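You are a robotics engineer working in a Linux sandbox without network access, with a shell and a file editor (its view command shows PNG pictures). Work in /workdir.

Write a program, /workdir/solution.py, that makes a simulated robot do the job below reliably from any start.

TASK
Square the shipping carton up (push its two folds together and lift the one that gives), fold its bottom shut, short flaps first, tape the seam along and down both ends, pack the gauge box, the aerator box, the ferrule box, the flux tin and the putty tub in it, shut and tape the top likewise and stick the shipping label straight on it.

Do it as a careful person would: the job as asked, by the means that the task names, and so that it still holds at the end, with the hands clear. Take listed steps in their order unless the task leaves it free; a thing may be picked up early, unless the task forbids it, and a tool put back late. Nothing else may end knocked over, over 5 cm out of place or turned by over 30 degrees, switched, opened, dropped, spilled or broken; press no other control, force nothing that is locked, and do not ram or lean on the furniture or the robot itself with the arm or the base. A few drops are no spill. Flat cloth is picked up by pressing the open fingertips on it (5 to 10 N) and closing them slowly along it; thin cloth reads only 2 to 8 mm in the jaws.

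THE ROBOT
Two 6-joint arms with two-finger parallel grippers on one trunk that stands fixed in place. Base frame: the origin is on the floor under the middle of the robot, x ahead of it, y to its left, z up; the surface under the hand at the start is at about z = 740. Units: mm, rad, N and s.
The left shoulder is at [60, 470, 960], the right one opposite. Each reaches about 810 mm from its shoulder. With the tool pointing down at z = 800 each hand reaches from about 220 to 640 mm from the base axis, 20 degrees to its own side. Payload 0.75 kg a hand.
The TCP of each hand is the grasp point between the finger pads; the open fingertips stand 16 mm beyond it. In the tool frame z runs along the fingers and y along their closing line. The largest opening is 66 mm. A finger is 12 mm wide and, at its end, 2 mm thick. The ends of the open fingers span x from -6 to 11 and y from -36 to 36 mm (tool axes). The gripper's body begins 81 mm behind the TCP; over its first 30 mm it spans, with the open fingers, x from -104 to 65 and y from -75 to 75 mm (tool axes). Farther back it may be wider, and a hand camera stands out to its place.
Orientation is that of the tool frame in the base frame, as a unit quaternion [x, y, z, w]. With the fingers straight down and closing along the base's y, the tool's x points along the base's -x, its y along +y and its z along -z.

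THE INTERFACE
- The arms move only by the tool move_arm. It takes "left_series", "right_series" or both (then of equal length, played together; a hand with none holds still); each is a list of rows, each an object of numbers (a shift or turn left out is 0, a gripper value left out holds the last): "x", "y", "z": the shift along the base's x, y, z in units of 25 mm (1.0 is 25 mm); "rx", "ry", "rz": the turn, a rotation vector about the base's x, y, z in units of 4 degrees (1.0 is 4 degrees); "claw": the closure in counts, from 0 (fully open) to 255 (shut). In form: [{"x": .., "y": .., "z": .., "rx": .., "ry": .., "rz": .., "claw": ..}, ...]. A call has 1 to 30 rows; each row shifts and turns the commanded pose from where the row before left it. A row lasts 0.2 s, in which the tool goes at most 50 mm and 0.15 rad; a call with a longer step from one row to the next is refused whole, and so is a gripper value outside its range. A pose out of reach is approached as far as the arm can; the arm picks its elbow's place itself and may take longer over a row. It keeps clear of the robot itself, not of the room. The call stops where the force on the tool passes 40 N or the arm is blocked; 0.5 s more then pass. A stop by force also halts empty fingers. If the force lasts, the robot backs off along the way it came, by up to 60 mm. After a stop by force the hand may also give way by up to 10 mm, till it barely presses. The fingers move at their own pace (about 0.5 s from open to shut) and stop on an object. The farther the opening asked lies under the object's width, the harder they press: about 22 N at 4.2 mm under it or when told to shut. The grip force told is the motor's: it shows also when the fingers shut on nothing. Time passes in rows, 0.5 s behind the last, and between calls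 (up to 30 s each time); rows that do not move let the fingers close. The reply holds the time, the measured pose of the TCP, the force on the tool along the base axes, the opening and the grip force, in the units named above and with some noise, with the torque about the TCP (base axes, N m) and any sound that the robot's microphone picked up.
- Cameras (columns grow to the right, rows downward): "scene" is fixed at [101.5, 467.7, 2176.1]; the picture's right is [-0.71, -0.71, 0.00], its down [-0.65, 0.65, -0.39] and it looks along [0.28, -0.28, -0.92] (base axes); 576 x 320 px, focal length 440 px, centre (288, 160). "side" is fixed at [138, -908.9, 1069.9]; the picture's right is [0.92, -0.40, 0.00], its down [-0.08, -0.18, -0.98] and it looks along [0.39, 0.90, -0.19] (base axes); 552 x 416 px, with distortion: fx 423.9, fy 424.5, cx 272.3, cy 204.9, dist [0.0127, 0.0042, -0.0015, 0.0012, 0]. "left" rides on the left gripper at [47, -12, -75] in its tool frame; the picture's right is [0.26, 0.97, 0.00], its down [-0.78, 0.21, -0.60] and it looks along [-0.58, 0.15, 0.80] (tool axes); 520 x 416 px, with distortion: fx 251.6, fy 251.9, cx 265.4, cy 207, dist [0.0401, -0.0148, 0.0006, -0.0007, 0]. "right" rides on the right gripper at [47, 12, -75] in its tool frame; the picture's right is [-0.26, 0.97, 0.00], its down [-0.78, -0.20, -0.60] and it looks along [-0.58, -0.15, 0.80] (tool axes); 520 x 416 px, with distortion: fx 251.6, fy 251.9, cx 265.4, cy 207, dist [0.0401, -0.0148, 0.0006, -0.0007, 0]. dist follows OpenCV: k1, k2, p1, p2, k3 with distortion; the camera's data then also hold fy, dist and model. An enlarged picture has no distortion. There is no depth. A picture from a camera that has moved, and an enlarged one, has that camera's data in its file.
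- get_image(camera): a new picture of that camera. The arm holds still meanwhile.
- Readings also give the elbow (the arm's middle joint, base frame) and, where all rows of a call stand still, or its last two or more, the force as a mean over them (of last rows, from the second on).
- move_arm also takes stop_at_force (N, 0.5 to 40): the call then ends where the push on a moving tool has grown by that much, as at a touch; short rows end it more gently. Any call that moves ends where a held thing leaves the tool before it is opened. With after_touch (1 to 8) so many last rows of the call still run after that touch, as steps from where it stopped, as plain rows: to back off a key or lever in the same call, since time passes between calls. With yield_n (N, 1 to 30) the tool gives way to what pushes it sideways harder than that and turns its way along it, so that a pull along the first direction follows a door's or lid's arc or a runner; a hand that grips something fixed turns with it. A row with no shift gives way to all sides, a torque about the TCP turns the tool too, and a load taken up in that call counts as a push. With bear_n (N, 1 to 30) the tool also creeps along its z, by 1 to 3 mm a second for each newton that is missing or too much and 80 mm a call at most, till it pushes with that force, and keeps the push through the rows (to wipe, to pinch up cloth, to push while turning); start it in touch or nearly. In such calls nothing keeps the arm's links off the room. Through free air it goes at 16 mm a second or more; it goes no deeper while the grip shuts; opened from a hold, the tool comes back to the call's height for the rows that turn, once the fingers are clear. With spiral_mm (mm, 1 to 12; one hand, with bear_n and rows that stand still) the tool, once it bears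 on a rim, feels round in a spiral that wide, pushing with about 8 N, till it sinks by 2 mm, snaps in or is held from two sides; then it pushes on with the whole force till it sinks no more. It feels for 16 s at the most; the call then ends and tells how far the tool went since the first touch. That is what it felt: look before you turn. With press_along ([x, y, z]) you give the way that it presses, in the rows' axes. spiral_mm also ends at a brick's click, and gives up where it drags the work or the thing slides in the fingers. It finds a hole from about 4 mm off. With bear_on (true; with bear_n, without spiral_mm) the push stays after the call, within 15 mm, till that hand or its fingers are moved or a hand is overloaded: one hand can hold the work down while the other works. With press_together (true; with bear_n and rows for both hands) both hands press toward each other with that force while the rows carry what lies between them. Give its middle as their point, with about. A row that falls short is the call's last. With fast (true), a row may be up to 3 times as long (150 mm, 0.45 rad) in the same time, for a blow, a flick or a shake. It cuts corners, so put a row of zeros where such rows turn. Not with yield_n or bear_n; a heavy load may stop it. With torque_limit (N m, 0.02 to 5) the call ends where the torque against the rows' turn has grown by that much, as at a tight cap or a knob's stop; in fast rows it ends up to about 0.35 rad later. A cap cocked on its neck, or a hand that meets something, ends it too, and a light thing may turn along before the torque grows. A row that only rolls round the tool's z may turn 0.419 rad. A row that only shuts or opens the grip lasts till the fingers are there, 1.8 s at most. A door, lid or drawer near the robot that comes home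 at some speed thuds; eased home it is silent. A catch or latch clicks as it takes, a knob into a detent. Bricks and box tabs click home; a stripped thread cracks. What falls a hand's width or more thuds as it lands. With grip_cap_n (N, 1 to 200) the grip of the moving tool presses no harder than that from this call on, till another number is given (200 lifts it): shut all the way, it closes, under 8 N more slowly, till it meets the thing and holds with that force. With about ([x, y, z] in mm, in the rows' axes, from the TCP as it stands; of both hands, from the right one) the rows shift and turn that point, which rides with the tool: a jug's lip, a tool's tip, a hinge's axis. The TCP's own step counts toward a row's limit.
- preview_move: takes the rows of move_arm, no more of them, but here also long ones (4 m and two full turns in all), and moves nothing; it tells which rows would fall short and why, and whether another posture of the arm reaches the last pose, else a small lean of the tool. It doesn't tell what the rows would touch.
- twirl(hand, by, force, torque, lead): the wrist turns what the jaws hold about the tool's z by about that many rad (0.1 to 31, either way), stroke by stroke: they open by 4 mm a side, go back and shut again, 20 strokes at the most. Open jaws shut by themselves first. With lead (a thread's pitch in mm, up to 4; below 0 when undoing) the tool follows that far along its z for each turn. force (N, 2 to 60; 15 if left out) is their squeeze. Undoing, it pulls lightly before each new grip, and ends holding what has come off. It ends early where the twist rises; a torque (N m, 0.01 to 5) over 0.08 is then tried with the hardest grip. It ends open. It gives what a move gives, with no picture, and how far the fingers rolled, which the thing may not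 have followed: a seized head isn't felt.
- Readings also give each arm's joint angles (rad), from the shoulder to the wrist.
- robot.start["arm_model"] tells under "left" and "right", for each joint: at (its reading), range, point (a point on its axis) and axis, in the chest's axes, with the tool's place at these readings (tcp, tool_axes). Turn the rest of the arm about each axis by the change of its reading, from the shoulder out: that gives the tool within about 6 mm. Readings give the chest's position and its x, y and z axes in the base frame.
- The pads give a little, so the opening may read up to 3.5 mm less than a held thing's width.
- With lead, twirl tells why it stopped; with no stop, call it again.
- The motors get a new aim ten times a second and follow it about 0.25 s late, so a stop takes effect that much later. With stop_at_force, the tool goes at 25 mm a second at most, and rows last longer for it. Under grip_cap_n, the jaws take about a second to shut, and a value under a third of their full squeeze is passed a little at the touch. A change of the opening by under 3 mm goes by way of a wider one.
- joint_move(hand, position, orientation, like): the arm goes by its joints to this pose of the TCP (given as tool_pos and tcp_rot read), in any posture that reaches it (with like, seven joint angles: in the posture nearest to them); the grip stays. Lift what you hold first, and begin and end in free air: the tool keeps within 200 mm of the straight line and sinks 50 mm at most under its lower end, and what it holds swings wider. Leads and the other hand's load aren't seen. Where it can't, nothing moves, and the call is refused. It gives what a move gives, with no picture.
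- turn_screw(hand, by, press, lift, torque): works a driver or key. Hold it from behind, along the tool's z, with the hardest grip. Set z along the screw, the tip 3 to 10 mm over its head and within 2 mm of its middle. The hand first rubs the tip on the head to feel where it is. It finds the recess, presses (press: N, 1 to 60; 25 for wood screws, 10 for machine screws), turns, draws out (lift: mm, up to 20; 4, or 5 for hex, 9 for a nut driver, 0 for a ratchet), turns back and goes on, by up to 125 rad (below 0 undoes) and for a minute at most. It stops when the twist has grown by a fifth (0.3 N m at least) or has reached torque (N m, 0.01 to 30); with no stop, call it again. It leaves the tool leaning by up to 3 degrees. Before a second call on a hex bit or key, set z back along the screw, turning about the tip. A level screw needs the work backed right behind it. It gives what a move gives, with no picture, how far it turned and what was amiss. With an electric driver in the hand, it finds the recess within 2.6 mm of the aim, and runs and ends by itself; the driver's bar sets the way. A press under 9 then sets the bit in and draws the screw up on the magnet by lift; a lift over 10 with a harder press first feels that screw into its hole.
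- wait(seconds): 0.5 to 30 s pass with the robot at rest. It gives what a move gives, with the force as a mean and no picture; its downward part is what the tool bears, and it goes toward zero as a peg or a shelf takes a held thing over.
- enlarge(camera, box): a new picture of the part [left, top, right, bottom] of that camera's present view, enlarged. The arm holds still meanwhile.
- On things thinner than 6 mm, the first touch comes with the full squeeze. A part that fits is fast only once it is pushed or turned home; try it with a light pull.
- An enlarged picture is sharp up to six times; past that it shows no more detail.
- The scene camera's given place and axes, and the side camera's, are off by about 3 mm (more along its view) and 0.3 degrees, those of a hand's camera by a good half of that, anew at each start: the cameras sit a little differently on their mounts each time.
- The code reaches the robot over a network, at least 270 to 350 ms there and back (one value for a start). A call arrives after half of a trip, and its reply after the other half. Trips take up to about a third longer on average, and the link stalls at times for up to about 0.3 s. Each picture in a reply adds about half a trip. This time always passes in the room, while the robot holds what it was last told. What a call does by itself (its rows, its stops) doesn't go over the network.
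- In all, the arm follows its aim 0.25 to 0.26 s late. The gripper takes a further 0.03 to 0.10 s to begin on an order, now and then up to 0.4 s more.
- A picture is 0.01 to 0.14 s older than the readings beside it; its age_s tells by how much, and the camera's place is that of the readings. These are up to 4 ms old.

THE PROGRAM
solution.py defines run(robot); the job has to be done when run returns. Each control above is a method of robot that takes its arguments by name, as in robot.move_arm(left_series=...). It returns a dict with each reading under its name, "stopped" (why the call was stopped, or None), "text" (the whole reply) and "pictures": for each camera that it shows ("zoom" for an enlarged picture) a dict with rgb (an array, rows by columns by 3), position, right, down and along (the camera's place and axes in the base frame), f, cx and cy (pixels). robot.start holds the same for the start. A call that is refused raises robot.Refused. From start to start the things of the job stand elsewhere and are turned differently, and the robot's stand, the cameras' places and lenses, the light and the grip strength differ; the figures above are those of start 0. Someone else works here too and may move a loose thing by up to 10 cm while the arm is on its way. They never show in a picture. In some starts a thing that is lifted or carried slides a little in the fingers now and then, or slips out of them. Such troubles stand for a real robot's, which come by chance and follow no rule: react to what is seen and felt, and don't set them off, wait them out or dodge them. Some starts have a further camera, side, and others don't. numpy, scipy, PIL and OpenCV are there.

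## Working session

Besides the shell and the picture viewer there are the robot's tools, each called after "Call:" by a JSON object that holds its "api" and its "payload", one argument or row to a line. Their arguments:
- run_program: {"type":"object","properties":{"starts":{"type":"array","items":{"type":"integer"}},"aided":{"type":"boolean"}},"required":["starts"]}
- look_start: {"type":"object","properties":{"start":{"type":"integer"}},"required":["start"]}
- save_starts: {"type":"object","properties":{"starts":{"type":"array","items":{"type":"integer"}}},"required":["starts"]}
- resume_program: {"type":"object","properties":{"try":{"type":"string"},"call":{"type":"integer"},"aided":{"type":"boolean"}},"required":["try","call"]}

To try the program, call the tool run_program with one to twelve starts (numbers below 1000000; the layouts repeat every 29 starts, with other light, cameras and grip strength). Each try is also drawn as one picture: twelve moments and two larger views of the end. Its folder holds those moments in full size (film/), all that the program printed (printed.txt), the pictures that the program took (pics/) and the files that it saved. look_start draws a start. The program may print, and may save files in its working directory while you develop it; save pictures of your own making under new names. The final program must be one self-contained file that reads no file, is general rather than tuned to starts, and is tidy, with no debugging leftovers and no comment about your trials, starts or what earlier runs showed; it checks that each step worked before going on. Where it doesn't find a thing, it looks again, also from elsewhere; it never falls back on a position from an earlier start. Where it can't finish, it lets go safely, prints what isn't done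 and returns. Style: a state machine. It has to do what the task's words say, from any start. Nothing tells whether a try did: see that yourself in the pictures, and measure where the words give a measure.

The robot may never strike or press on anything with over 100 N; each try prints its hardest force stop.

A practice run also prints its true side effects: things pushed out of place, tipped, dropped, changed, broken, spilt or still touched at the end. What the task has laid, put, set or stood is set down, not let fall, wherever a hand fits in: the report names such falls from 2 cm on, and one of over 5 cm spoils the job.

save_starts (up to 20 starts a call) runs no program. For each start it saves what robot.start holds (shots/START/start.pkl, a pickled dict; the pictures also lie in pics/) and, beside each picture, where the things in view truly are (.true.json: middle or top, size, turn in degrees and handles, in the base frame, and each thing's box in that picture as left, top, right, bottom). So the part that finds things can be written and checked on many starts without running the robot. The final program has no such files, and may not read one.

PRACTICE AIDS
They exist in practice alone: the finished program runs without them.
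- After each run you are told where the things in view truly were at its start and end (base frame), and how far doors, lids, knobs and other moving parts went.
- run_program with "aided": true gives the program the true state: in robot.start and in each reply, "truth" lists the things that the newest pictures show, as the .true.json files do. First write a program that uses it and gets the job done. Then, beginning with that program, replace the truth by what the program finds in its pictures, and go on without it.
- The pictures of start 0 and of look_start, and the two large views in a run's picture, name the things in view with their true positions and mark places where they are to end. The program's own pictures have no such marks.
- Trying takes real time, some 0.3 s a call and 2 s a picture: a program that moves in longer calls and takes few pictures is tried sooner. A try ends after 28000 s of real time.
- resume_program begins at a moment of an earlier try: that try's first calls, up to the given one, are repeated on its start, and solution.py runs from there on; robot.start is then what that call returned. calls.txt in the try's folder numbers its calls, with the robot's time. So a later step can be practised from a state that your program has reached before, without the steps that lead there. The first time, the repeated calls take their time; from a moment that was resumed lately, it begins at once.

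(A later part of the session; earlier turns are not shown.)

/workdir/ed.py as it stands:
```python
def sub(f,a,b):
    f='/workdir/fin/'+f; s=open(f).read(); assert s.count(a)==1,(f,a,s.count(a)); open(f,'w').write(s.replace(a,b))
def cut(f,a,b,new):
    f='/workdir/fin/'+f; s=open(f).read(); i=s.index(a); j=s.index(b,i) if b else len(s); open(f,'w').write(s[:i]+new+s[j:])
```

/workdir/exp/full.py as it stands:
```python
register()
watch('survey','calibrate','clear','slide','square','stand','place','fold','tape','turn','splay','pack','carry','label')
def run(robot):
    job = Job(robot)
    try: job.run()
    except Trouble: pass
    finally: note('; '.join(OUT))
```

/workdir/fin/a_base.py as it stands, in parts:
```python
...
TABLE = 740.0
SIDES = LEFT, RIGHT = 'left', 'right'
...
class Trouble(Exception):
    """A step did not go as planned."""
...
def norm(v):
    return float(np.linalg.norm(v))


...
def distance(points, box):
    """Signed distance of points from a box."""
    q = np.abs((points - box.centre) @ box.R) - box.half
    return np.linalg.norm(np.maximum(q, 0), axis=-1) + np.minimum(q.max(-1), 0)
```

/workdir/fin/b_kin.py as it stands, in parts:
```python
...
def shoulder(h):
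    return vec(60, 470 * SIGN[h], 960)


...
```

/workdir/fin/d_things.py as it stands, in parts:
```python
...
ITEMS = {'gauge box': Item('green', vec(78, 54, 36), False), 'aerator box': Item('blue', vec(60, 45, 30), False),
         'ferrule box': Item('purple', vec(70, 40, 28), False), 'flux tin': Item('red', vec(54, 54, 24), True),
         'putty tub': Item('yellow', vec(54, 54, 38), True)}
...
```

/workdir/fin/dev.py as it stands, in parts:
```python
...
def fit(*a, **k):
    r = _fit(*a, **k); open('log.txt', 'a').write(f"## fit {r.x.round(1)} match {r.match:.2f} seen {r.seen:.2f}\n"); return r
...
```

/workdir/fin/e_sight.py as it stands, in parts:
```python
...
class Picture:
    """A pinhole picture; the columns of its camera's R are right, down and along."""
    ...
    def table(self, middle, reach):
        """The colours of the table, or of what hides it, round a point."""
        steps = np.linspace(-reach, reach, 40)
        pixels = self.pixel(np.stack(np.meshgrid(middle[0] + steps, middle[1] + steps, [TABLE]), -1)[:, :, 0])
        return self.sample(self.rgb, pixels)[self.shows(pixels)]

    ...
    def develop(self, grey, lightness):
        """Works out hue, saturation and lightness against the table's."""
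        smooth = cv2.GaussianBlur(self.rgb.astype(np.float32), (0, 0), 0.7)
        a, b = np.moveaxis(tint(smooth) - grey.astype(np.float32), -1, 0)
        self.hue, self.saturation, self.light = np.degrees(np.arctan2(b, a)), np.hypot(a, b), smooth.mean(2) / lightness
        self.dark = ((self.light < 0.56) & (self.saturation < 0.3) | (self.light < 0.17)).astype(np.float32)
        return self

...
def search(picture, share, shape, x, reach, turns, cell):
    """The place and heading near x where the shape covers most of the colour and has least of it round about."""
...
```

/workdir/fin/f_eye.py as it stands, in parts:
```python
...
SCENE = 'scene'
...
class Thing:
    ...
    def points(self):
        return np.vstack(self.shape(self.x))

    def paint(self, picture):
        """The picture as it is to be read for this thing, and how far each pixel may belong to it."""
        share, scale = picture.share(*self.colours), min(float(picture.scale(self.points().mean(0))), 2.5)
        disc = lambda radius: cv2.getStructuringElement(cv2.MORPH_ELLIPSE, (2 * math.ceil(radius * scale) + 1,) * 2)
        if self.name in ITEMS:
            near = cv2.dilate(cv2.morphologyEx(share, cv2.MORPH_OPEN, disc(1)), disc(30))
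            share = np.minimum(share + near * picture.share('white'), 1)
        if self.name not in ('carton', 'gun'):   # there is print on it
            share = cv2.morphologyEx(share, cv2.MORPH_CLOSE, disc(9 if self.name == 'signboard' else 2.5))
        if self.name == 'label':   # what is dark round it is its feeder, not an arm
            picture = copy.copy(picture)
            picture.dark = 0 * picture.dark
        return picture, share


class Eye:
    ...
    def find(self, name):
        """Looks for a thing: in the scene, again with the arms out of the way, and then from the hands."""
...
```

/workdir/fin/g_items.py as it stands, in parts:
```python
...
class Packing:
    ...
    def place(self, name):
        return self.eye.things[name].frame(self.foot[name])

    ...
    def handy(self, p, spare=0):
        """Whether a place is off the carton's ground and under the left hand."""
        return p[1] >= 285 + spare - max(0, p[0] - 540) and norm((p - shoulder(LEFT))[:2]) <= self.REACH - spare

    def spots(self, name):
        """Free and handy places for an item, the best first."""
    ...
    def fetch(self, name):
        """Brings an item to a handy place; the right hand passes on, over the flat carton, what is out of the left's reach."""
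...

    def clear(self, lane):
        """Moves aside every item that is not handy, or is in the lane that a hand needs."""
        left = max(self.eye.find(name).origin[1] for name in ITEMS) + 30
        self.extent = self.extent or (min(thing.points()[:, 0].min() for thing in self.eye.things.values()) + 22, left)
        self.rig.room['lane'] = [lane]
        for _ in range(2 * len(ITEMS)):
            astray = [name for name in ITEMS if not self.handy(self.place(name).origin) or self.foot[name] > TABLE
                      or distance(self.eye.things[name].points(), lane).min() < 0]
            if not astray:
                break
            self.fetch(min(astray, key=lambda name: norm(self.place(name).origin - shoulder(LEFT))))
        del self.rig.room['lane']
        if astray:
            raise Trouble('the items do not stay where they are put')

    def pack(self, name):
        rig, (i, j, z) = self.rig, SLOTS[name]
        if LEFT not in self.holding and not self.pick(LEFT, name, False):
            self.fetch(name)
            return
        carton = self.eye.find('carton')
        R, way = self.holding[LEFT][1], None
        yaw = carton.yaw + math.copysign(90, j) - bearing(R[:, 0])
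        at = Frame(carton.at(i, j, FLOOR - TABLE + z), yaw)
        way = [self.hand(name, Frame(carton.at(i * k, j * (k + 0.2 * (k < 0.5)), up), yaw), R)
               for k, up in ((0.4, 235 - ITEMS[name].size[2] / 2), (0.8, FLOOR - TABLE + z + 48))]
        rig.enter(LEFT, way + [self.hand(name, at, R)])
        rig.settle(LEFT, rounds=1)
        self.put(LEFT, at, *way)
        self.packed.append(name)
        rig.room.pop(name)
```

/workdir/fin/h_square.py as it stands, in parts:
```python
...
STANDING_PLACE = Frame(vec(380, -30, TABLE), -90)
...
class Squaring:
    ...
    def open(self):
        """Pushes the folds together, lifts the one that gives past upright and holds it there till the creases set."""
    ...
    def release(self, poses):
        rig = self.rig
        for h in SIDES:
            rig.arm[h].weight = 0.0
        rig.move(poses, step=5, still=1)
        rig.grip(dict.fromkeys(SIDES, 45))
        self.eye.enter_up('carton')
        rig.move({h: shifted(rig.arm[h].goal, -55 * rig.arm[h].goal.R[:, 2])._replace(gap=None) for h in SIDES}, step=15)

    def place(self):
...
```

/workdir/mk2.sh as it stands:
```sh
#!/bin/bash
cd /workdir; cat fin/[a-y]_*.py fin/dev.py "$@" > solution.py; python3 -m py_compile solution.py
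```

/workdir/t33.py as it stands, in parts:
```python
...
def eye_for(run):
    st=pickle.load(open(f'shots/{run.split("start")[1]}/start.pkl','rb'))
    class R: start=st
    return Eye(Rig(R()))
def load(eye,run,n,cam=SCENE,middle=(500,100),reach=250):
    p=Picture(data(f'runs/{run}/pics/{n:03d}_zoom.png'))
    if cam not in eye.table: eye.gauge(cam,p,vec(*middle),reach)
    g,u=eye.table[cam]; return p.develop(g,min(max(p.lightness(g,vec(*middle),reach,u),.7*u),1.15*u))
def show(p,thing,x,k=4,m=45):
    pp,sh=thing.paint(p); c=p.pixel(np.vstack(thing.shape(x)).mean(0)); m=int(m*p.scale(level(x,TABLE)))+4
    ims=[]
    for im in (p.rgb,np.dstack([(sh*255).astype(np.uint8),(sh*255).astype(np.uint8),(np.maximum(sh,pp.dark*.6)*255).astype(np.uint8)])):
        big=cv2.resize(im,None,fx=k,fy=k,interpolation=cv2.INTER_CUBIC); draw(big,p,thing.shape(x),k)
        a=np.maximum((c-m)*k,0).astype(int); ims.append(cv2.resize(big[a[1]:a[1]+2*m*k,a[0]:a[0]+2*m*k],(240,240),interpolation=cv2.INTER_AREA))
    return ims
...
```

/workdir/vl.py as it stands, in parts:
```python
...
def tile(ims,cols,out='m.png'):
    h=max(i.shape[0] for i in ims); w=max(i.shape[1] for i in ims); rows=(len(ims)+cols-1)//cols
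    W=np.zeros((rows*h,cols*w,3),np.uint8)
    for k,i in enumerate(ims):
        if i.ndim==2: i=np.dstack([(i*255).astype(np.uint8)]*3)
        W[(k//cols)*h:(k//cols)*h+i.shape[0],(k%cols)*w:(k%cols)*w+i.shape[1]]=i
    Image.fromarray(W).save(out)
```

```bash
cd /workdir && python3 - <<'E'
from ed import *
cut('g_items.py',"    def clear(self","    def pack(self",'''    def clear(self, lane):
        """Moves aside the items that are in the carton's way or in a hand's lane, and the far ones that there is room for."""
        places = np.array([self.eye.find(name).origin for name in ITEMS])
        self.extent = self.extent or (min(places[:, 0].min(), STANDING_PLACE.origin[0] - 40), places[:, 1].max() + 30)
        self.rig.room['lane'] = [lane]
        far = lambda name: self.place(name).origin[0] > 640
        for _ in range(2 * len(ITEMS)):
            astray = [name for name in ITEMS if not self.handy(self.place(name).origin) or self.foot[name] > TABLE
                      or distance(self.eye.things[name].points(), lane).min() < 0]
            astray = [name for name in astray if not far(name) or self.spots(name)]
            if not astray:
                break
            self.fetch(min(astray, key=lambda name: (far(name), norm(self.place(name).origin - shoulder(LEFT)))))
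        del self.rig.room['lane']
        if astray:
            raise Trouble('the items do not stay where they are put')

''')
sub('h_square.py',"._replace(gap=None) for h in SIDES}, step=15)","._replace(gap=None) for h in SIDES},\n                 step=15, must=False)")
E
cat > t37.py <<'E'
from t33 import *
ims=[]
for S in range(29):
    eye=eye_for(f'start{S}'); p=Picture(pickle.load(open(f'shots/{S}/start.pkl','rb'))['pictures']['scene']).develop(*eye.table[SCENE]); t=eye.things['signboard']
    pp,sh=t.paint(p); mk,x=search(pp,sh,t.shape,t.x,330,t.turns,5); r=fit(pp,sh,t.shape,x,t.spread,(12.5,6,4,3)); print(S,f'{mk:.2f} {r.match:.2f} {r.seen:.2f}',r.x,end=' | ')
    if (r.match<.65 or r.seen<.5) and len(ims)<16: ims+=show(p,t,r.x,2,330)
tile(ims,4)
E
python3 t37.py
```

```text
0 0.58 0.94 1.00 [776.6  74.5  -0.9] | 1 0.50 0.74 0.92 [767.  -86.8   1.6] | 2 0.56 0.90 1.00 [ 712.9 -127.1    4.3] | 3 0.44 0.16 0.69 [682.8  38.7  16.8] | 4 0.54 0.82 0.93 [722.4  10.8  -9.9] | 5 0.51 0.91 0.69 [718.2 -20.6  -0.5] | 6 0.50 0.72 0.75 [725.8  39.4   0.2] | 7 0.53 0.85 1.00 [766.2 -12.3  -0. ] | 8 0.55 0.95 0.75 [720.4   0.4   3.4] | 9 0.63 0.78 0.82 [706.7 -81.1  -5.6] | 10 0.67 0.95 1.00 [714.8 -59.9   0.1] | 11 0.68 1.00 1.00 [690.6 -40.3  -1.9] | 12 0.70 0.97 1.00 [700.9 -19.3  -7. ] | 13 0.42 0.99 0.65 [652.4  51.4  -9.4] | 14 0.68 0.84 1.00 [715.5 -46.3  -0.5] | 15 0.51 0.96 0.71 [698.9  38.4  -6.5] | 16 0.59 0.93 0.82 [719.9  36.9   0.3] | 17 0.67 0.99 0.99 [656.   89.1 -12.6] | 18 0.52 0.86 0.87 [759.5 -60.5  -0.1] | 19 0.42 1.00 0.60 [764.3 -62.3  -3.9] | 20 0.59 0.99 0.82 [662.3  15.1   4.4] | 21 0.62 0.99 1.00 [672.7 -36.9  -3.2] | 22 0.61 0.84 1.00 [723.8  47.7   2. ] | 23 0.42 1.00 0.60 [709.8  48.6  -5.8] | 24 0.54 0.98 0.91 [ 761.6 -169.    -0.1] | 25 0.69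 0.99 1.00 [629.9 -56.7   0.6] | 26 0.61 0.89 0.91 [614.  -19.3  12. ] | 27 0.48 0.86 0.67 [763.1  38.2   0. ] | 28 0.41 1.00 0.60 [680.5  39.6   3.5] | 
```

View /workdir/m.png

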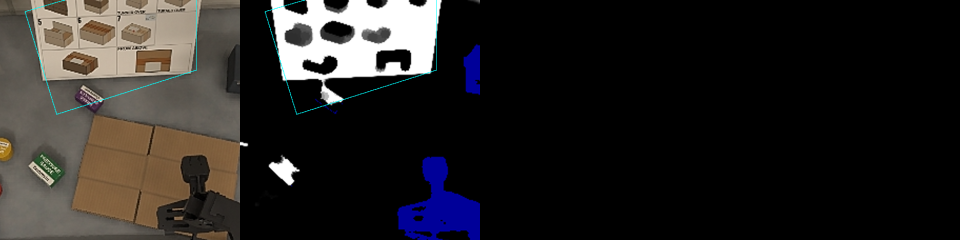

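```bash
cd /workdir && python3 - <<'E'
from ed import *
cut('f_eye.py',"        if self.name in ITEMS:\n            near","        if self.name == 'label'",'''        if self.name not in ('carton', 'gun'):   # there is print on it
            near = cv2.dilate(cv2.morphologyEx(share, cv2.MORPH_OPEN, disc(1)), disc(30))
            share = np.minimum(share + near * picture.share('white' if self.name in ITEMS else 'brown'), 1)
            share = cv2.morphologyEx(share, cv2.MORPH_CLOSE, disc(5 if self.name == 'signboard' else 2.5))
''')
E
python3 t37.py | tr '|' '\n' | awk '$3<0.8 || $4<0.6 || $2<0.5'; (python3 dry2.py 24 13 14 3 > dryA.txt 2>&1 &  python3 dry2.py 6 7 17 26 > dryB.txt 2>&1; wait); cat dryA.txt dryB.txt
```

```text
 1 0.66 0.77 0.92 [767.1 -86.9   1.7] 
 6 0.67 0.76 0.75 [725.7  39.4   0.2] 
 
24 t1136 ga[338, 303] fl[418, 303] ae[490, 303] pu[338, 303] site[480, -40, -90] neglsquare negrturn negrcarry negrlabel |
13 t1091 ga[325, 462] fe[325, 366] pu[485, 354] site[480, -40, -97] neglsquare negrturn negrcarry | stand(limr=-0.16) place(limr=-0.13)
14 t1134 fl[340, 387] ae[340, 303] ga[420, 387] fe[412, 291] site[435, -40, -97] neglsquare negrturn negrcarry | stand(limr=-0.16 r:trunk=-4) place(limr=-0.13)
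3 t1052 ga[305, 344] fe[377, 332] site[480, 80, -90] negrturn negrcarry | square(r:gun=2) tape(limr=-0.01) tape2(limr=-0.01)
6 t1012 fe[351, 419] site[425, 85, -90] negrturn negrcarry | square(r:gun=1) stand(limr=-0.16) place(limr=-0.13) tape(limr=-0.03) tape2(limr=-0.03)
7 t1048 fe[401, 315] ae[329, 483] neglclear site[475, 35, -90] negrturn negrcarry | square(r:gun=1)
17 t1028 fe[383, 397] site[450, 80, -97] negrturn negrcarry | stand(limr=-0.16) place(limr=-0.13) tape(limr=-0.04) tape2(limr=-0.04)
26 t1048 ga[291, 432] pu[379, 432] site[443, 22, -84] negrturn negrcarry | stand(r:trunk=2)Traceback (most recent call last):
  File "/workdir/t37.py", line 7, in <module>
    tile(ims,4)
    ~~~~^^^^^^^
  File "/workdir/vl.py", line 18, in tile
    h=max(i.shape[0] for i in ims); w=max(i.shape[1] for i in ims); rows=(len(ims)+cols-1)//cols
ValueError: max() iterable argument is empty
```

```bash
cd /workdir && ./mk2.sh exp/full.py
```

```text
(no output)
```

Call:
{"api": "run_program", "payload": {
  "starts": [15,0,6],
  "aided": true
}}

```text
start 15: the program ran to its end; ended at 270 s after 126 calls; force stops 1, the hardest at 43 N; side effects: none; picture: runs/047_start15/film.png
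truly, at the start (base frame, mm): shipping carton middle [488.0, -7.0, 742.0], turned -87.0 degrees; gauge box middle [335.0, 358.0, 758.0], turned 168.0 degrees; shipping carton inside top [443.0, -10.0, 828.0], turned -87.0 degrees; aerator box middle [601.0, 275.0, 755.0], turned -17.0 degrees; ferrule box middle [498.0, 234.0, 754.0], turned 122.0 degrees; flux tin middle [503.0, 367.0, 752.0], turned -37.0 degrees; putty tub middle [379.0, 246.0, 759.0], turned 8.0 degrees; shipping label middle [698.0, -391.0, 815.0], turned -83.0 degrees; shipping carton front bottom flap middle [394.0, -12.0, 742.0], turned to 0.0 degrees (shut 90.0, open 0.0); shipping carton left bottom flap middle [396.0, 23.0, 749.0], turned to 0.0 degrees (shut 90.0, open 0.0); shipping carton back bottom flap middle [402.0, -182.0, 752.0], turned to 0.0 degrees (shut 90.0, open 0.0); shipping carton left wall middle [486.0, 28.0, 749.0], turned to 2.0 degrees (shut 90.0, open 0.0); shipping carton right bottom flap middle [408.0, -217.0, 745.0], turned to -0.0 degrees (shut 90.0, open 0.0); shipping carton back wall middle [496.0, -177.0, 752.0], turned to 178.0 degrees (shut 90.0, open 0.0); shipping carton right wall middle [498.0, -212.0, 745.0], turned to 2.0 degrees (shut 90.0, open 0.0); shipping carton left top flap middle [576.0, 32.0, 749.0], turned to 0.0 degrees (shut 90.0, open 0.0)
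truly, at the end (base frame, mm): shipping carton middle [488.0, -7.0, 742.0], turned -87.0 degrees; gauge box middle [335.0, 358.0, 758.0], turned 168.0 degrees; shipping carton inside top [443.0, -10.0, 828.0], turned -87.0 degrees; aerator box middle [601.0, 275.0, 755.0], turned -17.0 degrees; ferrule box middle [423.0, 315.0, 754.0], turned 90.0 degrees; flux tin middle [503.0, 367.0, 752.0], turned -37.0 degrees; putty tub middle [430.0, 400.0, 759.0], turned 99.0 degrees; shipping label middle [698.0, -391.0, 815.0], turned -83.0 degrees; shipping carton left wall middle [486.0, 28.0, 749.0], turned to 2.0 degrees (shut 90.0, open 0.0); shipping carton right wall middle [498.0, -212.0, 745.0], turned to 2.0 degrees (shut 90.0, open 0.0); shipping carton left top flap middle [576.0, 32.0, 749.0], turned to 0.0 degrees (shut 90.0, open 0.0); shipping carton right bottom flap middle [408.0, -217.0, 745.0], turned to -0.0 degrees (shut 90.0, open 0.0); shipping carton left bottom flap middle [396.0, 23.0, 749.0], turned to 0.0 degrees (shut 90.0, open 0.0); shipping carton back wall middle [496.0, -177.0, 752.0], turned to 178.0 degrees (shut 90.0, open 0.0); shipping carton right top flap middle [588.0, -208.0, 745.0], turned to -0.0 degrees (shut 90.0, open 0.0); red tape gun middle [444.0, -491.0, 769.0], turned 10.0 degrees
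truly, parts that move: shipping carton front bottom flap turns from 90 (shut) to 0 (open) degrees: 0 at the start, 0 to 0 on the way, 0 at the end; shipping carton left bottom flap turns from 90 (shut) to 0 (open) degrees: 0 at the start, 0 to 0 on the way, 0 at the end; shipping carton back bottom flap turns from 90 (shut) to 0 (open) degrees: 0 at the start, 0 to 0 on the way, 0 at the end; shipping carton left wall turns from 90 (shut) to 0 (open) degrees: 2 at the start, 2 to 2 on the way, 2 at the end; shipping carton right bottom flap turns from 90 (shut) to 0 (open) degrees: -0 at the start, -0 to -0 on the way, -0 at the end; shipping carton back wall turns from 90 (shut) to 0 (open) degrees: 178 at the start, 178 to 178 on the way, 178 at the end; shipping carton right wall turns from 90 (shut) to 0 (open) degrees: 2 at the start, 2 to 2 on the way, 2 at the end; shipping carton left top flap turns from 90 (shut) to 0 (open) degrees: 0 at the start, 0 to 0 on the way, 0 at the end
[14] survey > calibrate cpu3 [487, -8, -87, 2] lw=2 [[488.0, -7.0, 742.0], -87.0, 0]
[73] calibrate > clear cpu7 [487, -8, -87, 3] lw=2 [[488.0, -7.0, 742.0], -87.0, 0]
[113] clear > slide cpu3 [487, -8, -87, 3] lw=2 [[488.0, -7.0, 742.0], -87.0, 0]
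[116] slide > square cpu0 [487, -8, -87, 3] lw=2 [[488.0, -7.0, 742.0], -87.0, 0]
[126] TROUBLE square a move was cut short: stopped in row 5 (left hand): the force on the tool passed its limit at 43 N (the readings lw=2 [[488.0, -7.0, 742.0], -87.0, 0]
[126]

start 0: the program ran to its end; ended at 357 s after 159 calls; force stops 0; side effects: none; picture: runs/047_start0/film.png
truly, at the start (base frame, mm): shipping carton middle [379.0, 128.0, 742.0], turned -83.0 degrees; gauge box middle [425.0, 324.0, 758.0], turned -163.0 degrees; shipping carton inside top [335.0, 122.0, 828.0], turned -83.0 degrees; aerator box middle [404.0, 440.0, 755.0], turned 118.0 degrees; ferrule box middle [682.0, 135.0, 754.0], turned -167.0 degrees; flux tin middle [520.0, 387.0, 752.0], turned -3.0 degrees; putty tub middle [704.0, 331.0, 759.0], turned 142.0 degrees; shipping label middle [733.0, -315.0, 815.0], turned -121.0 degrees; shipping carton left wall middle [375.0, 163.0, 749.0], turned to 2.0 degrees (shut 90.0, open 0.0); shipping carton left top flap middle [464.0, 174.0, 749.0], turned to 0.0 degrees (shut 90.0, open 0.0); shipping carton left bottom flap middle [285.0, 152.0, 749.0], turned to 0.0 degrees (shut 90.0, open 0.0); shipping carton front top flap middle [472.0, 139.0, 742.0], turned to 0.0 degrees (shut 90.0, open 0.0); shipping carton back bottom flap middle [306.0, -52.0, 752.0], turned to 0.0 degrees (shut 90.0, open 0.0); shipping carton front bottom flap middle [286.0, 117.0, 742.0], turned to 0.0 degrees (shut 90.0, open 0.0); shipping carton right bottom flap middle [314.0, -87.0, 745.0], turned to -0.0 degrees (shut 90.0, open 0.0); shipping carton back wall middle [399.0, -41.0, 752.0], turned to 178.0 degrees (shut 90.0, open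 0.0)
truly, at the end (base frame, mm): shipping carton middle [472.0, 62.0, 742.0], turned -90.0 degrees; gauge box middle [425.0, 324.0, 758.0], turned -163.0 degrees; shipping carton inside top [427.0, 62.0, 828.0], turned -90.0 degrees; aerator box middle [403.0, 440.0, 755.0], turned 118.0 degrees; ferrule box middle [476.0, 469.0, 754.0], turned -87.0 degrees; flux tin middle [520.0, 387.0, 752.0], turned -3.0 degrees; putty tub middle [331.0, 409.0, 759.0], turned -128.0 degrees; shipping label middle [733.0, -315.0, 815.0], turned -121.0 degrees; shipping carton left wall middle [472.0, 100.0, 768.0], turned to 15.4 degrees (shut 90.0, open 0.0); shipping carton left bottom flap middle [382.0, 101.0, 768.0], turned to 0.0 degrees (shut 90.0, open 0.0); shipping carton left top flap middle [562.0, 100.0, 768.0], turned to 0.0 degrees (shut 90.0, open 0.0); shipping carton back wall middle [470.0, -102.0, 791.0], turned to 164.6 degrees (shut 90.0, open 0.0); shipping carton right wall middle [470.0, -141.0, 764.0], turned to 15.4 degrees (shut 90.0, open 0.0); shipping carton front bottom flap middle [378.0, 63.0, 742.0], turned to 0.3 degrees (shut 90.0, open 0.0); shipping carton front top flap middle [566.0, 61.0, 742.0], turned to 0.9 degrees (shut 90.0, open 0.0); shipping carton back bottom flap middle [377.0, -101.0, 791.0], turned to 0.0 degrees (shut 90.0, open 0.0)
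truly, parts that move: shipping carton left wall turns from 90 (shut) to 0 (open) degrees: 2 at the start, 2 to 46.9 on the way, 15.4 at the end; shipping carton left top flap turns from 90 (shut) to 0 (open) degrees: 0 at the start, 0 to 0 on the way, 0 at the end; shipping carton left bottom flap turns from 90 (shut) to 0 (open) degrees: 0 at the start, 0 to 0 on the way, 0 at the end; shipping carton front top flap turns from 90 (shut) to 0 (open) degrees: 0 at the start, 0 to 0.9 on the way, 0.9 at the end; shipping carton back bottom flap turns from 90 (shut) to 0 (open) degrees: 0 at the start, 0 to 0 on the way, 0 at the end; shipping carton front bottom flap turns from 90 (shut) to 0 (open) degrees: 0 at the start, 0 to 0.3 on the way, 0.3 at the end; shipping carton right bottom flap turns from 90 (shut) to 0 (open) degrees: -0 at the start, -0 to -0 on the way, -0 at the end; shipping carton back wall turns from 90 (shut) to 0 (open) degrees: 178 at the start, 133.1 to 178 on the way, 164.6 at the end
[14] survey > calibrate cpu3 [386, 127, -83, 2] lw=2 [[379.0, 128.0, 742.0], -83.0, 0]
[71] calibrate > clear cpu8 [385, 128, -83, 3] lw=2 [[379.0, 128.0, 742.0], -83.0, 0]
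[124] clear > slide cpu8 [385, 128, -83, 3] lw=2 [[379.0, 128.0, 742.0], -83.0, 0]
[137] slide > slide cpu1 [480, 50, -90, 3] lw=2 [[472.0, 58.0, 742.0], -91.0, 0]
[141] slide > square cpu0 [479, 57, -92, 3] lw=2 [[472.0, 58.0, 742.0], -91.0, 0]
[159] TROUBLE square the carton has not opened lw=15 [[472.0, 62.0, 742.0], -90.0, 0]
[159]

start 6: the program ran to its end; ended at 260 s after 115 calls; force stops 0; side effects: none; picture: runs/047_start6/film.png
truly, at the start (base frame, mm): shipping carton middle [425.0, 85.0, 742.0], turned -90.0 degrees; gauge box middle [303.0, 319.0, 758.0], turned -156.0 degrees; shipping carton inside top [380.0, 85.0, 828.0], turned -90.0 degrees; aerator box middle [304.0, 497.0, 755.0], turned 56.0 degrees; ferrule box middle [638.0, 124.0, 754.0], turned -123.0 degrees; flux tin middle [430.0, 446.0, 752.0], turned 71.0 degrees; putty tub middle [513.0, 296.0, 759.0], turned 10.0 degrees; shipping label middle [645.0, -275.0, 815.0], turned -90.0 degrees; shipping carton back bottom flap middle [331.0, -85.0, 752.0], turned to 0.0 degrees (shut 90.0, open 0.0); shipping carton front bottom flap middle [331.0, 85.0, 742.0], turned to 0.0 degrees (shut 90.0, open 0.0); shipping carton left bottom flap middle [335.0, 120.0, 749.0], turned to 0.0 degrees (shut 90.0, open 0.0); shipping carton right bottom flap middle [335.0, -120.0, 745.0], turned to -0.0 degrees (shut 90.0, open 0.0); shipping carton back wall middle [425.0, -85.0, 752.0], turned to 178.0 degrees (shut 90.0, open 0.0); shipping carton left wall middle [425.0, 120.0, 749.0], turned to 2.0 degrees (shut 90.0, open 0.0); shipping carton right wall middle [425.0, -120.0, 745.0], turned to 2.0 degrees (shut 90.0, open 0.0); shipping carton back top flap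 middle [519.0, -85.0, 752.0], turned to 0.0 degrees (shut 90.0, open 0.0)
truly, at the end (base frame, mm): shipping carton middle [428.0, 92.0, 742.0], turned -90.0 degrees; gauge box middle [303.0, 319.0, 758.0], turned -156.0 degrees; shipping carton inside top [384.0, 92.0, 828.0], turned -90.0 degrees; aerator box middle [304.0, 497.0, 755.0], turned 56.0 degrees; ferrule box middle [347.0, 425.0, 754.0], turned -91.0 degrees; flux tin middle [430.0, 446.0, 752.0], turned 71.0 degrees; putty tub middle [513.0, 296.0, 759.0], turned 10.0 degrees; shipping label middle [645.0, -275.0, 815.0], turned -90.0 degrees; shipping carton left wall middle [428.0, 131.0, 769.0], turned to 16.3 degrees (shut 90.0, open 0.0); shipping carton left bottom flap middle [338.0, 131.0, 769.0], turned to 0.0 degrees (shut 90.0, open 0.0); shipping carton left top flap middle [518.0, 132.0, 769.0], turned to 0.0 degrees (shut 90.0, open 0.0); shipping carton back wall middle [429.0, -71.0, 793.0], turned to 163.7 degrees (shut 90.0, open 0.0); shipping carton front bottom flap middle [334.0, 92.0, 742.0], turned to 0.3 degrees (shut 90.0, open 0.0); shipping carton right wall middle [429.0, -110.0, 766.0], turned to 16.3 degrees (shut 90.0, open 0.0); shipping carton front top flap middle [522.0, 93.0, 742.0], turned to 0.0 degrees (shut 90.0, open 0.0); shipping carton back top flap middle [523.0, -70.0, 793.0], turned to 0.0 degrees (shut 90.0, open 0.0)
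truly, parts that move: shipping carton back bottom flap turns from 90 (shut) to 0 (open) degrees: 0 at the start, 0 to 0 on the way, 0 at the end; shipping carton front bottom flap turns from 90 (shut) to 0 (open) degrees: 0 at the start, 0 to 0.3 on the way, 0.3 at the end; shipping carton left bottom flap turns from 90 (shut) to 0 (open) degrees: 0 at the start, 0 to 0 on the way, 0 at the end; shipping carton right bottom flap turns from 90 (shut) to 0 (open) degrees: -0 at the start, -0 to -0 on the way, -0 at the end; shipping carton back wall turns from 90 (shut) to 0 (open) degrees: 178 at the start, 132.6 to 178 on the way, 163.7 at the end; shipping carton left wall turns from 90 (shut) to 0 (open) degrees: 2 at the start, 2 to 47.4 on the way, 16.3 at the end; shipping carton right wall turns from 90 (shut) to 0 (open) degrees: 2 at the start, 2 to 47.4 on the way, 16.3 at the end; shipping carton back top flap turns from 90 (shut) to 0 (open) degrees: 0 at the start, 0 to 0 on the way, 0 at the end
[14] survey > calibrate cpu3 [434, 85, -90, 2] lw=2 [[425.0, 85.0, 742.0], -90.0, 0]
[69] calibrate > clear cpu8 [434, 86, -90, 3] lw=2 [[425.0, 85.0, 742.0], -90.0, 0]
[94] clear > slide cpu4 [434, 86, -90, 3] lw=2 [[425.0, 85.0, 742.0], -90.0, 0]
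[97] slide > square cpu0 [433, 86, -90, 3] lw=2 [[425.0, 85.0, 742.0], -90.0, 0]
[115] TROUBLE square the carton has not opened lw=16 [[428.0, 92.0, 742.0], -90.0, 0]
[115]
```

```bash
cd /workdir; cat > lg.sh <<'E'
#!/bin/bash
# lg.sh run from to : log lines of those calls
awk -v a=$2 -v b=$3 '/^== /{n=$2} n>=a && n<=b' /workdir/runs/$1/log.txt | grep -v '^## fit' | sed -E 's/\. / /g; s/\.\]/]/g; s/\[ +/[/g; s/ +/ /g; s/move_arm //; s/ trim\[-?0 -?0 -?0\]//; s/ push\[-?0 -?0 -?0\]//' | { [ -z "$Q" ] && sed -E 's/ q\[.*//' || cat; } | awk '/^== /{printf "\n%s",substr($0,4);next}{printf " |%s",substr($0,1,230)}'; echo
E
chmod +x lg.sh; Q=1 ./lg.sh 047_start15 117 126; Q=1 ./lg.sh 047_start6 98 115
```

```text
117 wait t248.2 |## MARK square@117
118 28 l t253.5 | l p[574 220 1025] miss[-98 -96 -195] r56 F[-6 4 -2] w49.3 q[0.46 0.18 1.81 -0.08 0.06 -1.93] | !! left hand out of reach, approached as far as the arm can: row 18 (row 18: the arm can't take that pose from this posture; short by 15.0 mm and 0.07 rad)
119 joint_move t257.3 | l p[477 126 833] miss[97 94 191] r55 F[-7 4 2] w49.3 q[0.47 0.61 1.6 -2.24 -0.78 -0.19]
120 1 l t258.4 | l p[477 126 833] miss[-2 -2 -4] r1 F[-8 5 2] w49.3 q[0.47 0.61 1.59 -2.25 -0.78 -0.19]
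121 17 r t262.7 | r p[489 -312 841] miss[-0 1 -12] r1 F[-8 0 1] w66.0 q[0.09 0.52 1.64 0.66 1.11 -1.88]
122 enlarge scene |## spot carton True [487 -8 -87.5 3.6] true [488.0, -7.0, 742.0] -87.0
123 4 lr t265.0 | l p[481 125 760] miss[-2 -1 -3] r0 F[-6 3 4] w49.3 q[0.47 0.78 1.58 -2.12 -0.7 -0.36] | r p[502 -312 776] miss[-1 -1 -13] r2 F[-8 0 2] w66.0 q[0.09 0.68 1.6 0.7 1.01 -1.97]
124 2 lr t266.3 | l p[482 124 760] miss[-3 -0 -3] r1 trim[-2 -1 -3] F[1 4 8] w49.2 q[0.47 0.78 1.58 -2.1 -0.69 -0.37] | r p[504 -314 764] miss[-3 1 -1] r1 trim[-1 -1 -13] F[-2 1 3] w66.0 q[0.08 0.7 1.6 0.72 0.98 -2 ]
125 2 lr t267.6 | l p[482 125 760] miss[-4 -1 -3] r2 trim[-6 -1 -6] F[7 -0 8] w48.3 q[0.47 0.77 1.59 -2.07 -0.68 -0.39] | r p[496 -315 757] miss[5 2 5] r2 trim[-4 -0 -15] F[6 -1 0] w66.0 q[0.08 0.7 1.63 0.72 0.97 -2 ]
126 6 l t269.4 | l p[482 124 761] miss[-3 -11 -19] r2 trim[-6 -1 -6] F[3 -2 2] push[0 -2 -2] w51.0 q[0.47 0.78 1.59 -2.07 -0.69 -0.41] | !! stopped in row 5 (left hand): the force on the tool passed its limit at 43 N (the readings are from after the stop); the commanded pose is now the measured one |## TROUBLE square a move was cut short: stopped in row 5 (left hand): the force on the tool passed its limit at 43 N (the readings lw=2 [[488.0, -7.0, 742.0], -87.0, 0] |## 

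98 wait t202.4 |## MARK square@98
99 30 l t209.4 | l p[397 236 898] miss[55 -16 -64] r66 F[-7 2 0] w49.4 q[0.34 0.16 2.01 0.72 0.93 1.84]
100 9 l t212.6 | l p[454 220 840] miss[-1 0 -6] r1 F[-7 2 2] w0.0 q[0.3 0.41 1.91 0.93 0.8 2.76]
101 15 r t216.6 | r p[434 -216 843] miss[0 -2 -12] r2 F[-7 -2 2] w66.0 q[0.36 0.39 1.86 0.71 0.86 -1.69]
102 enlarge scene |## spot carton True [433.5 85.6 -90.4 3.2] true [425.0, 85.0, 742.0] -90.0
103 4 lr t218.8 | l p[431 219 763] miss[1 -1 -6] r2 F[2 0 4] w0.0 q[0.32 0.56 2 1.14 0.67 2.48] | r p[431 -219 774] miss[0 -0 -12] r1 F[2 2 3] w66.0 q[0.36 0.53 1.91 0.85 0.72 -1.89]
104 2 lr t220.1 | l p[431 217 756] miss[1 1 1] r1 trim[1 -1 -6] F[-4 2 4] w0.0 q[0.32 0.58 2 1.17 0.66 2.44] | r p[429 -220 760] miss[3 0 2] r2 trim[0 -0 -12] F[-5 -1 4] w66.0 q[0.36 0.57 1.91 0.87 0.7 -1.92]
105 2 lr t221.4 | l p[433 217 757] miss[-1 1 -0] r1 trim[2 -1 -5] F[-6 3 1] w0.0 q[0.32 0.58 1.99 1.16 0.67 2.45] | r p[434 -219 764] miss[-3 -1 -1] r2 trim[3 -0 -10] F[-7 -2 2] w66.0 q[0.36 0.57 1.89 0.86 0.71 -1.91]
106 6 l t223.5 | l p[432 205 742] miss[-1 2 -0] r1 trim[2 -1 -5] F[-5 3 4] push[-0 -2 -2] w0.0 q[0.35 0.63 1.97 1.21 0.64 2.43]
107 4 l t225.1 | l p[433 202 741] miss[-1 4 1] r2 trim[2 -1 -5] F[-4 8 19] push[-0 -8 -18] w0.0 q[0.36 0.64 1.96 1.2 0.64 2.43]
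108 8 r t227.6 | r p[442 -211 746] miss[-10 7 -4] r1 trim[3 -0 -10] F[-6 -13 6] push[0 4 0] w66.0 q[0.37 0.63 1.85 0.9 0.67 -1.93]
109 16 r t231.6 | r p[437 -210 770] miss[-5 6 2] r2 trim[3 -0 -10] F[-1 -14 -6] push[0 8 0] w66.0 q[0.5 0.57 1.74 0.35 0.77 -1.33]
110 30 r t238.6 | r p[440 14 892] miss[-7 9 -7] r1 trim[3 -0 -10] F[-8 -13 4] push[0 4 -3] w65.9 q[0.71 0.65 1.35 0.9 0.79 -1.42]
111 2 r t239.8 | r p[445 19 898] miss[-12 4 -13] r1 trim[3 -0 -10] F[-10 -20 12] push[0 4 -3] w66.0 q[0.71 0.66 1.31 0.89 0.81 -1.4 ]
112 wait t252.8
113 17 rl t257.1 | l p[435 207 740] miss[-3 1 2] r2 trim[2 -1 -5] F[-0 1 5] push[-0 -0 -4] w0.0 q[0.35 0.64 1.96 1.2 0.64 2.43] | r p[435 -134 861] miss[-3 -1 -0] r2 trim[3 -0 -10] F[8 4 -4] w66.0 q[0.45 0.46 1.79 1.08 0.85 -1.89]
114 6 rl t259.2 | l p[434 256 892] miss[-2 2 -0] r1 trim[2 -1 -5] F[-0 -0 -5] w0.0 q[0.22 0.23 1.98 0.85 0.92 2.81] | r p[435 -192 993] miss[-3 -3 -2] r2 trim[3 -0 -10] F[0 0 -5] w66.0 q[0.31 0.19 1.72 0.87 1.15 -1.63]
115 enlarge scene |## spot carton True [436.2 91.3 -90 18.4] true [428.0, 92.0, 742.0] -90.0 |## TROUBLE square the carton has not opened lw=16 [[428.0, 92.0, 742.0], -90.0, 0] |## 
```

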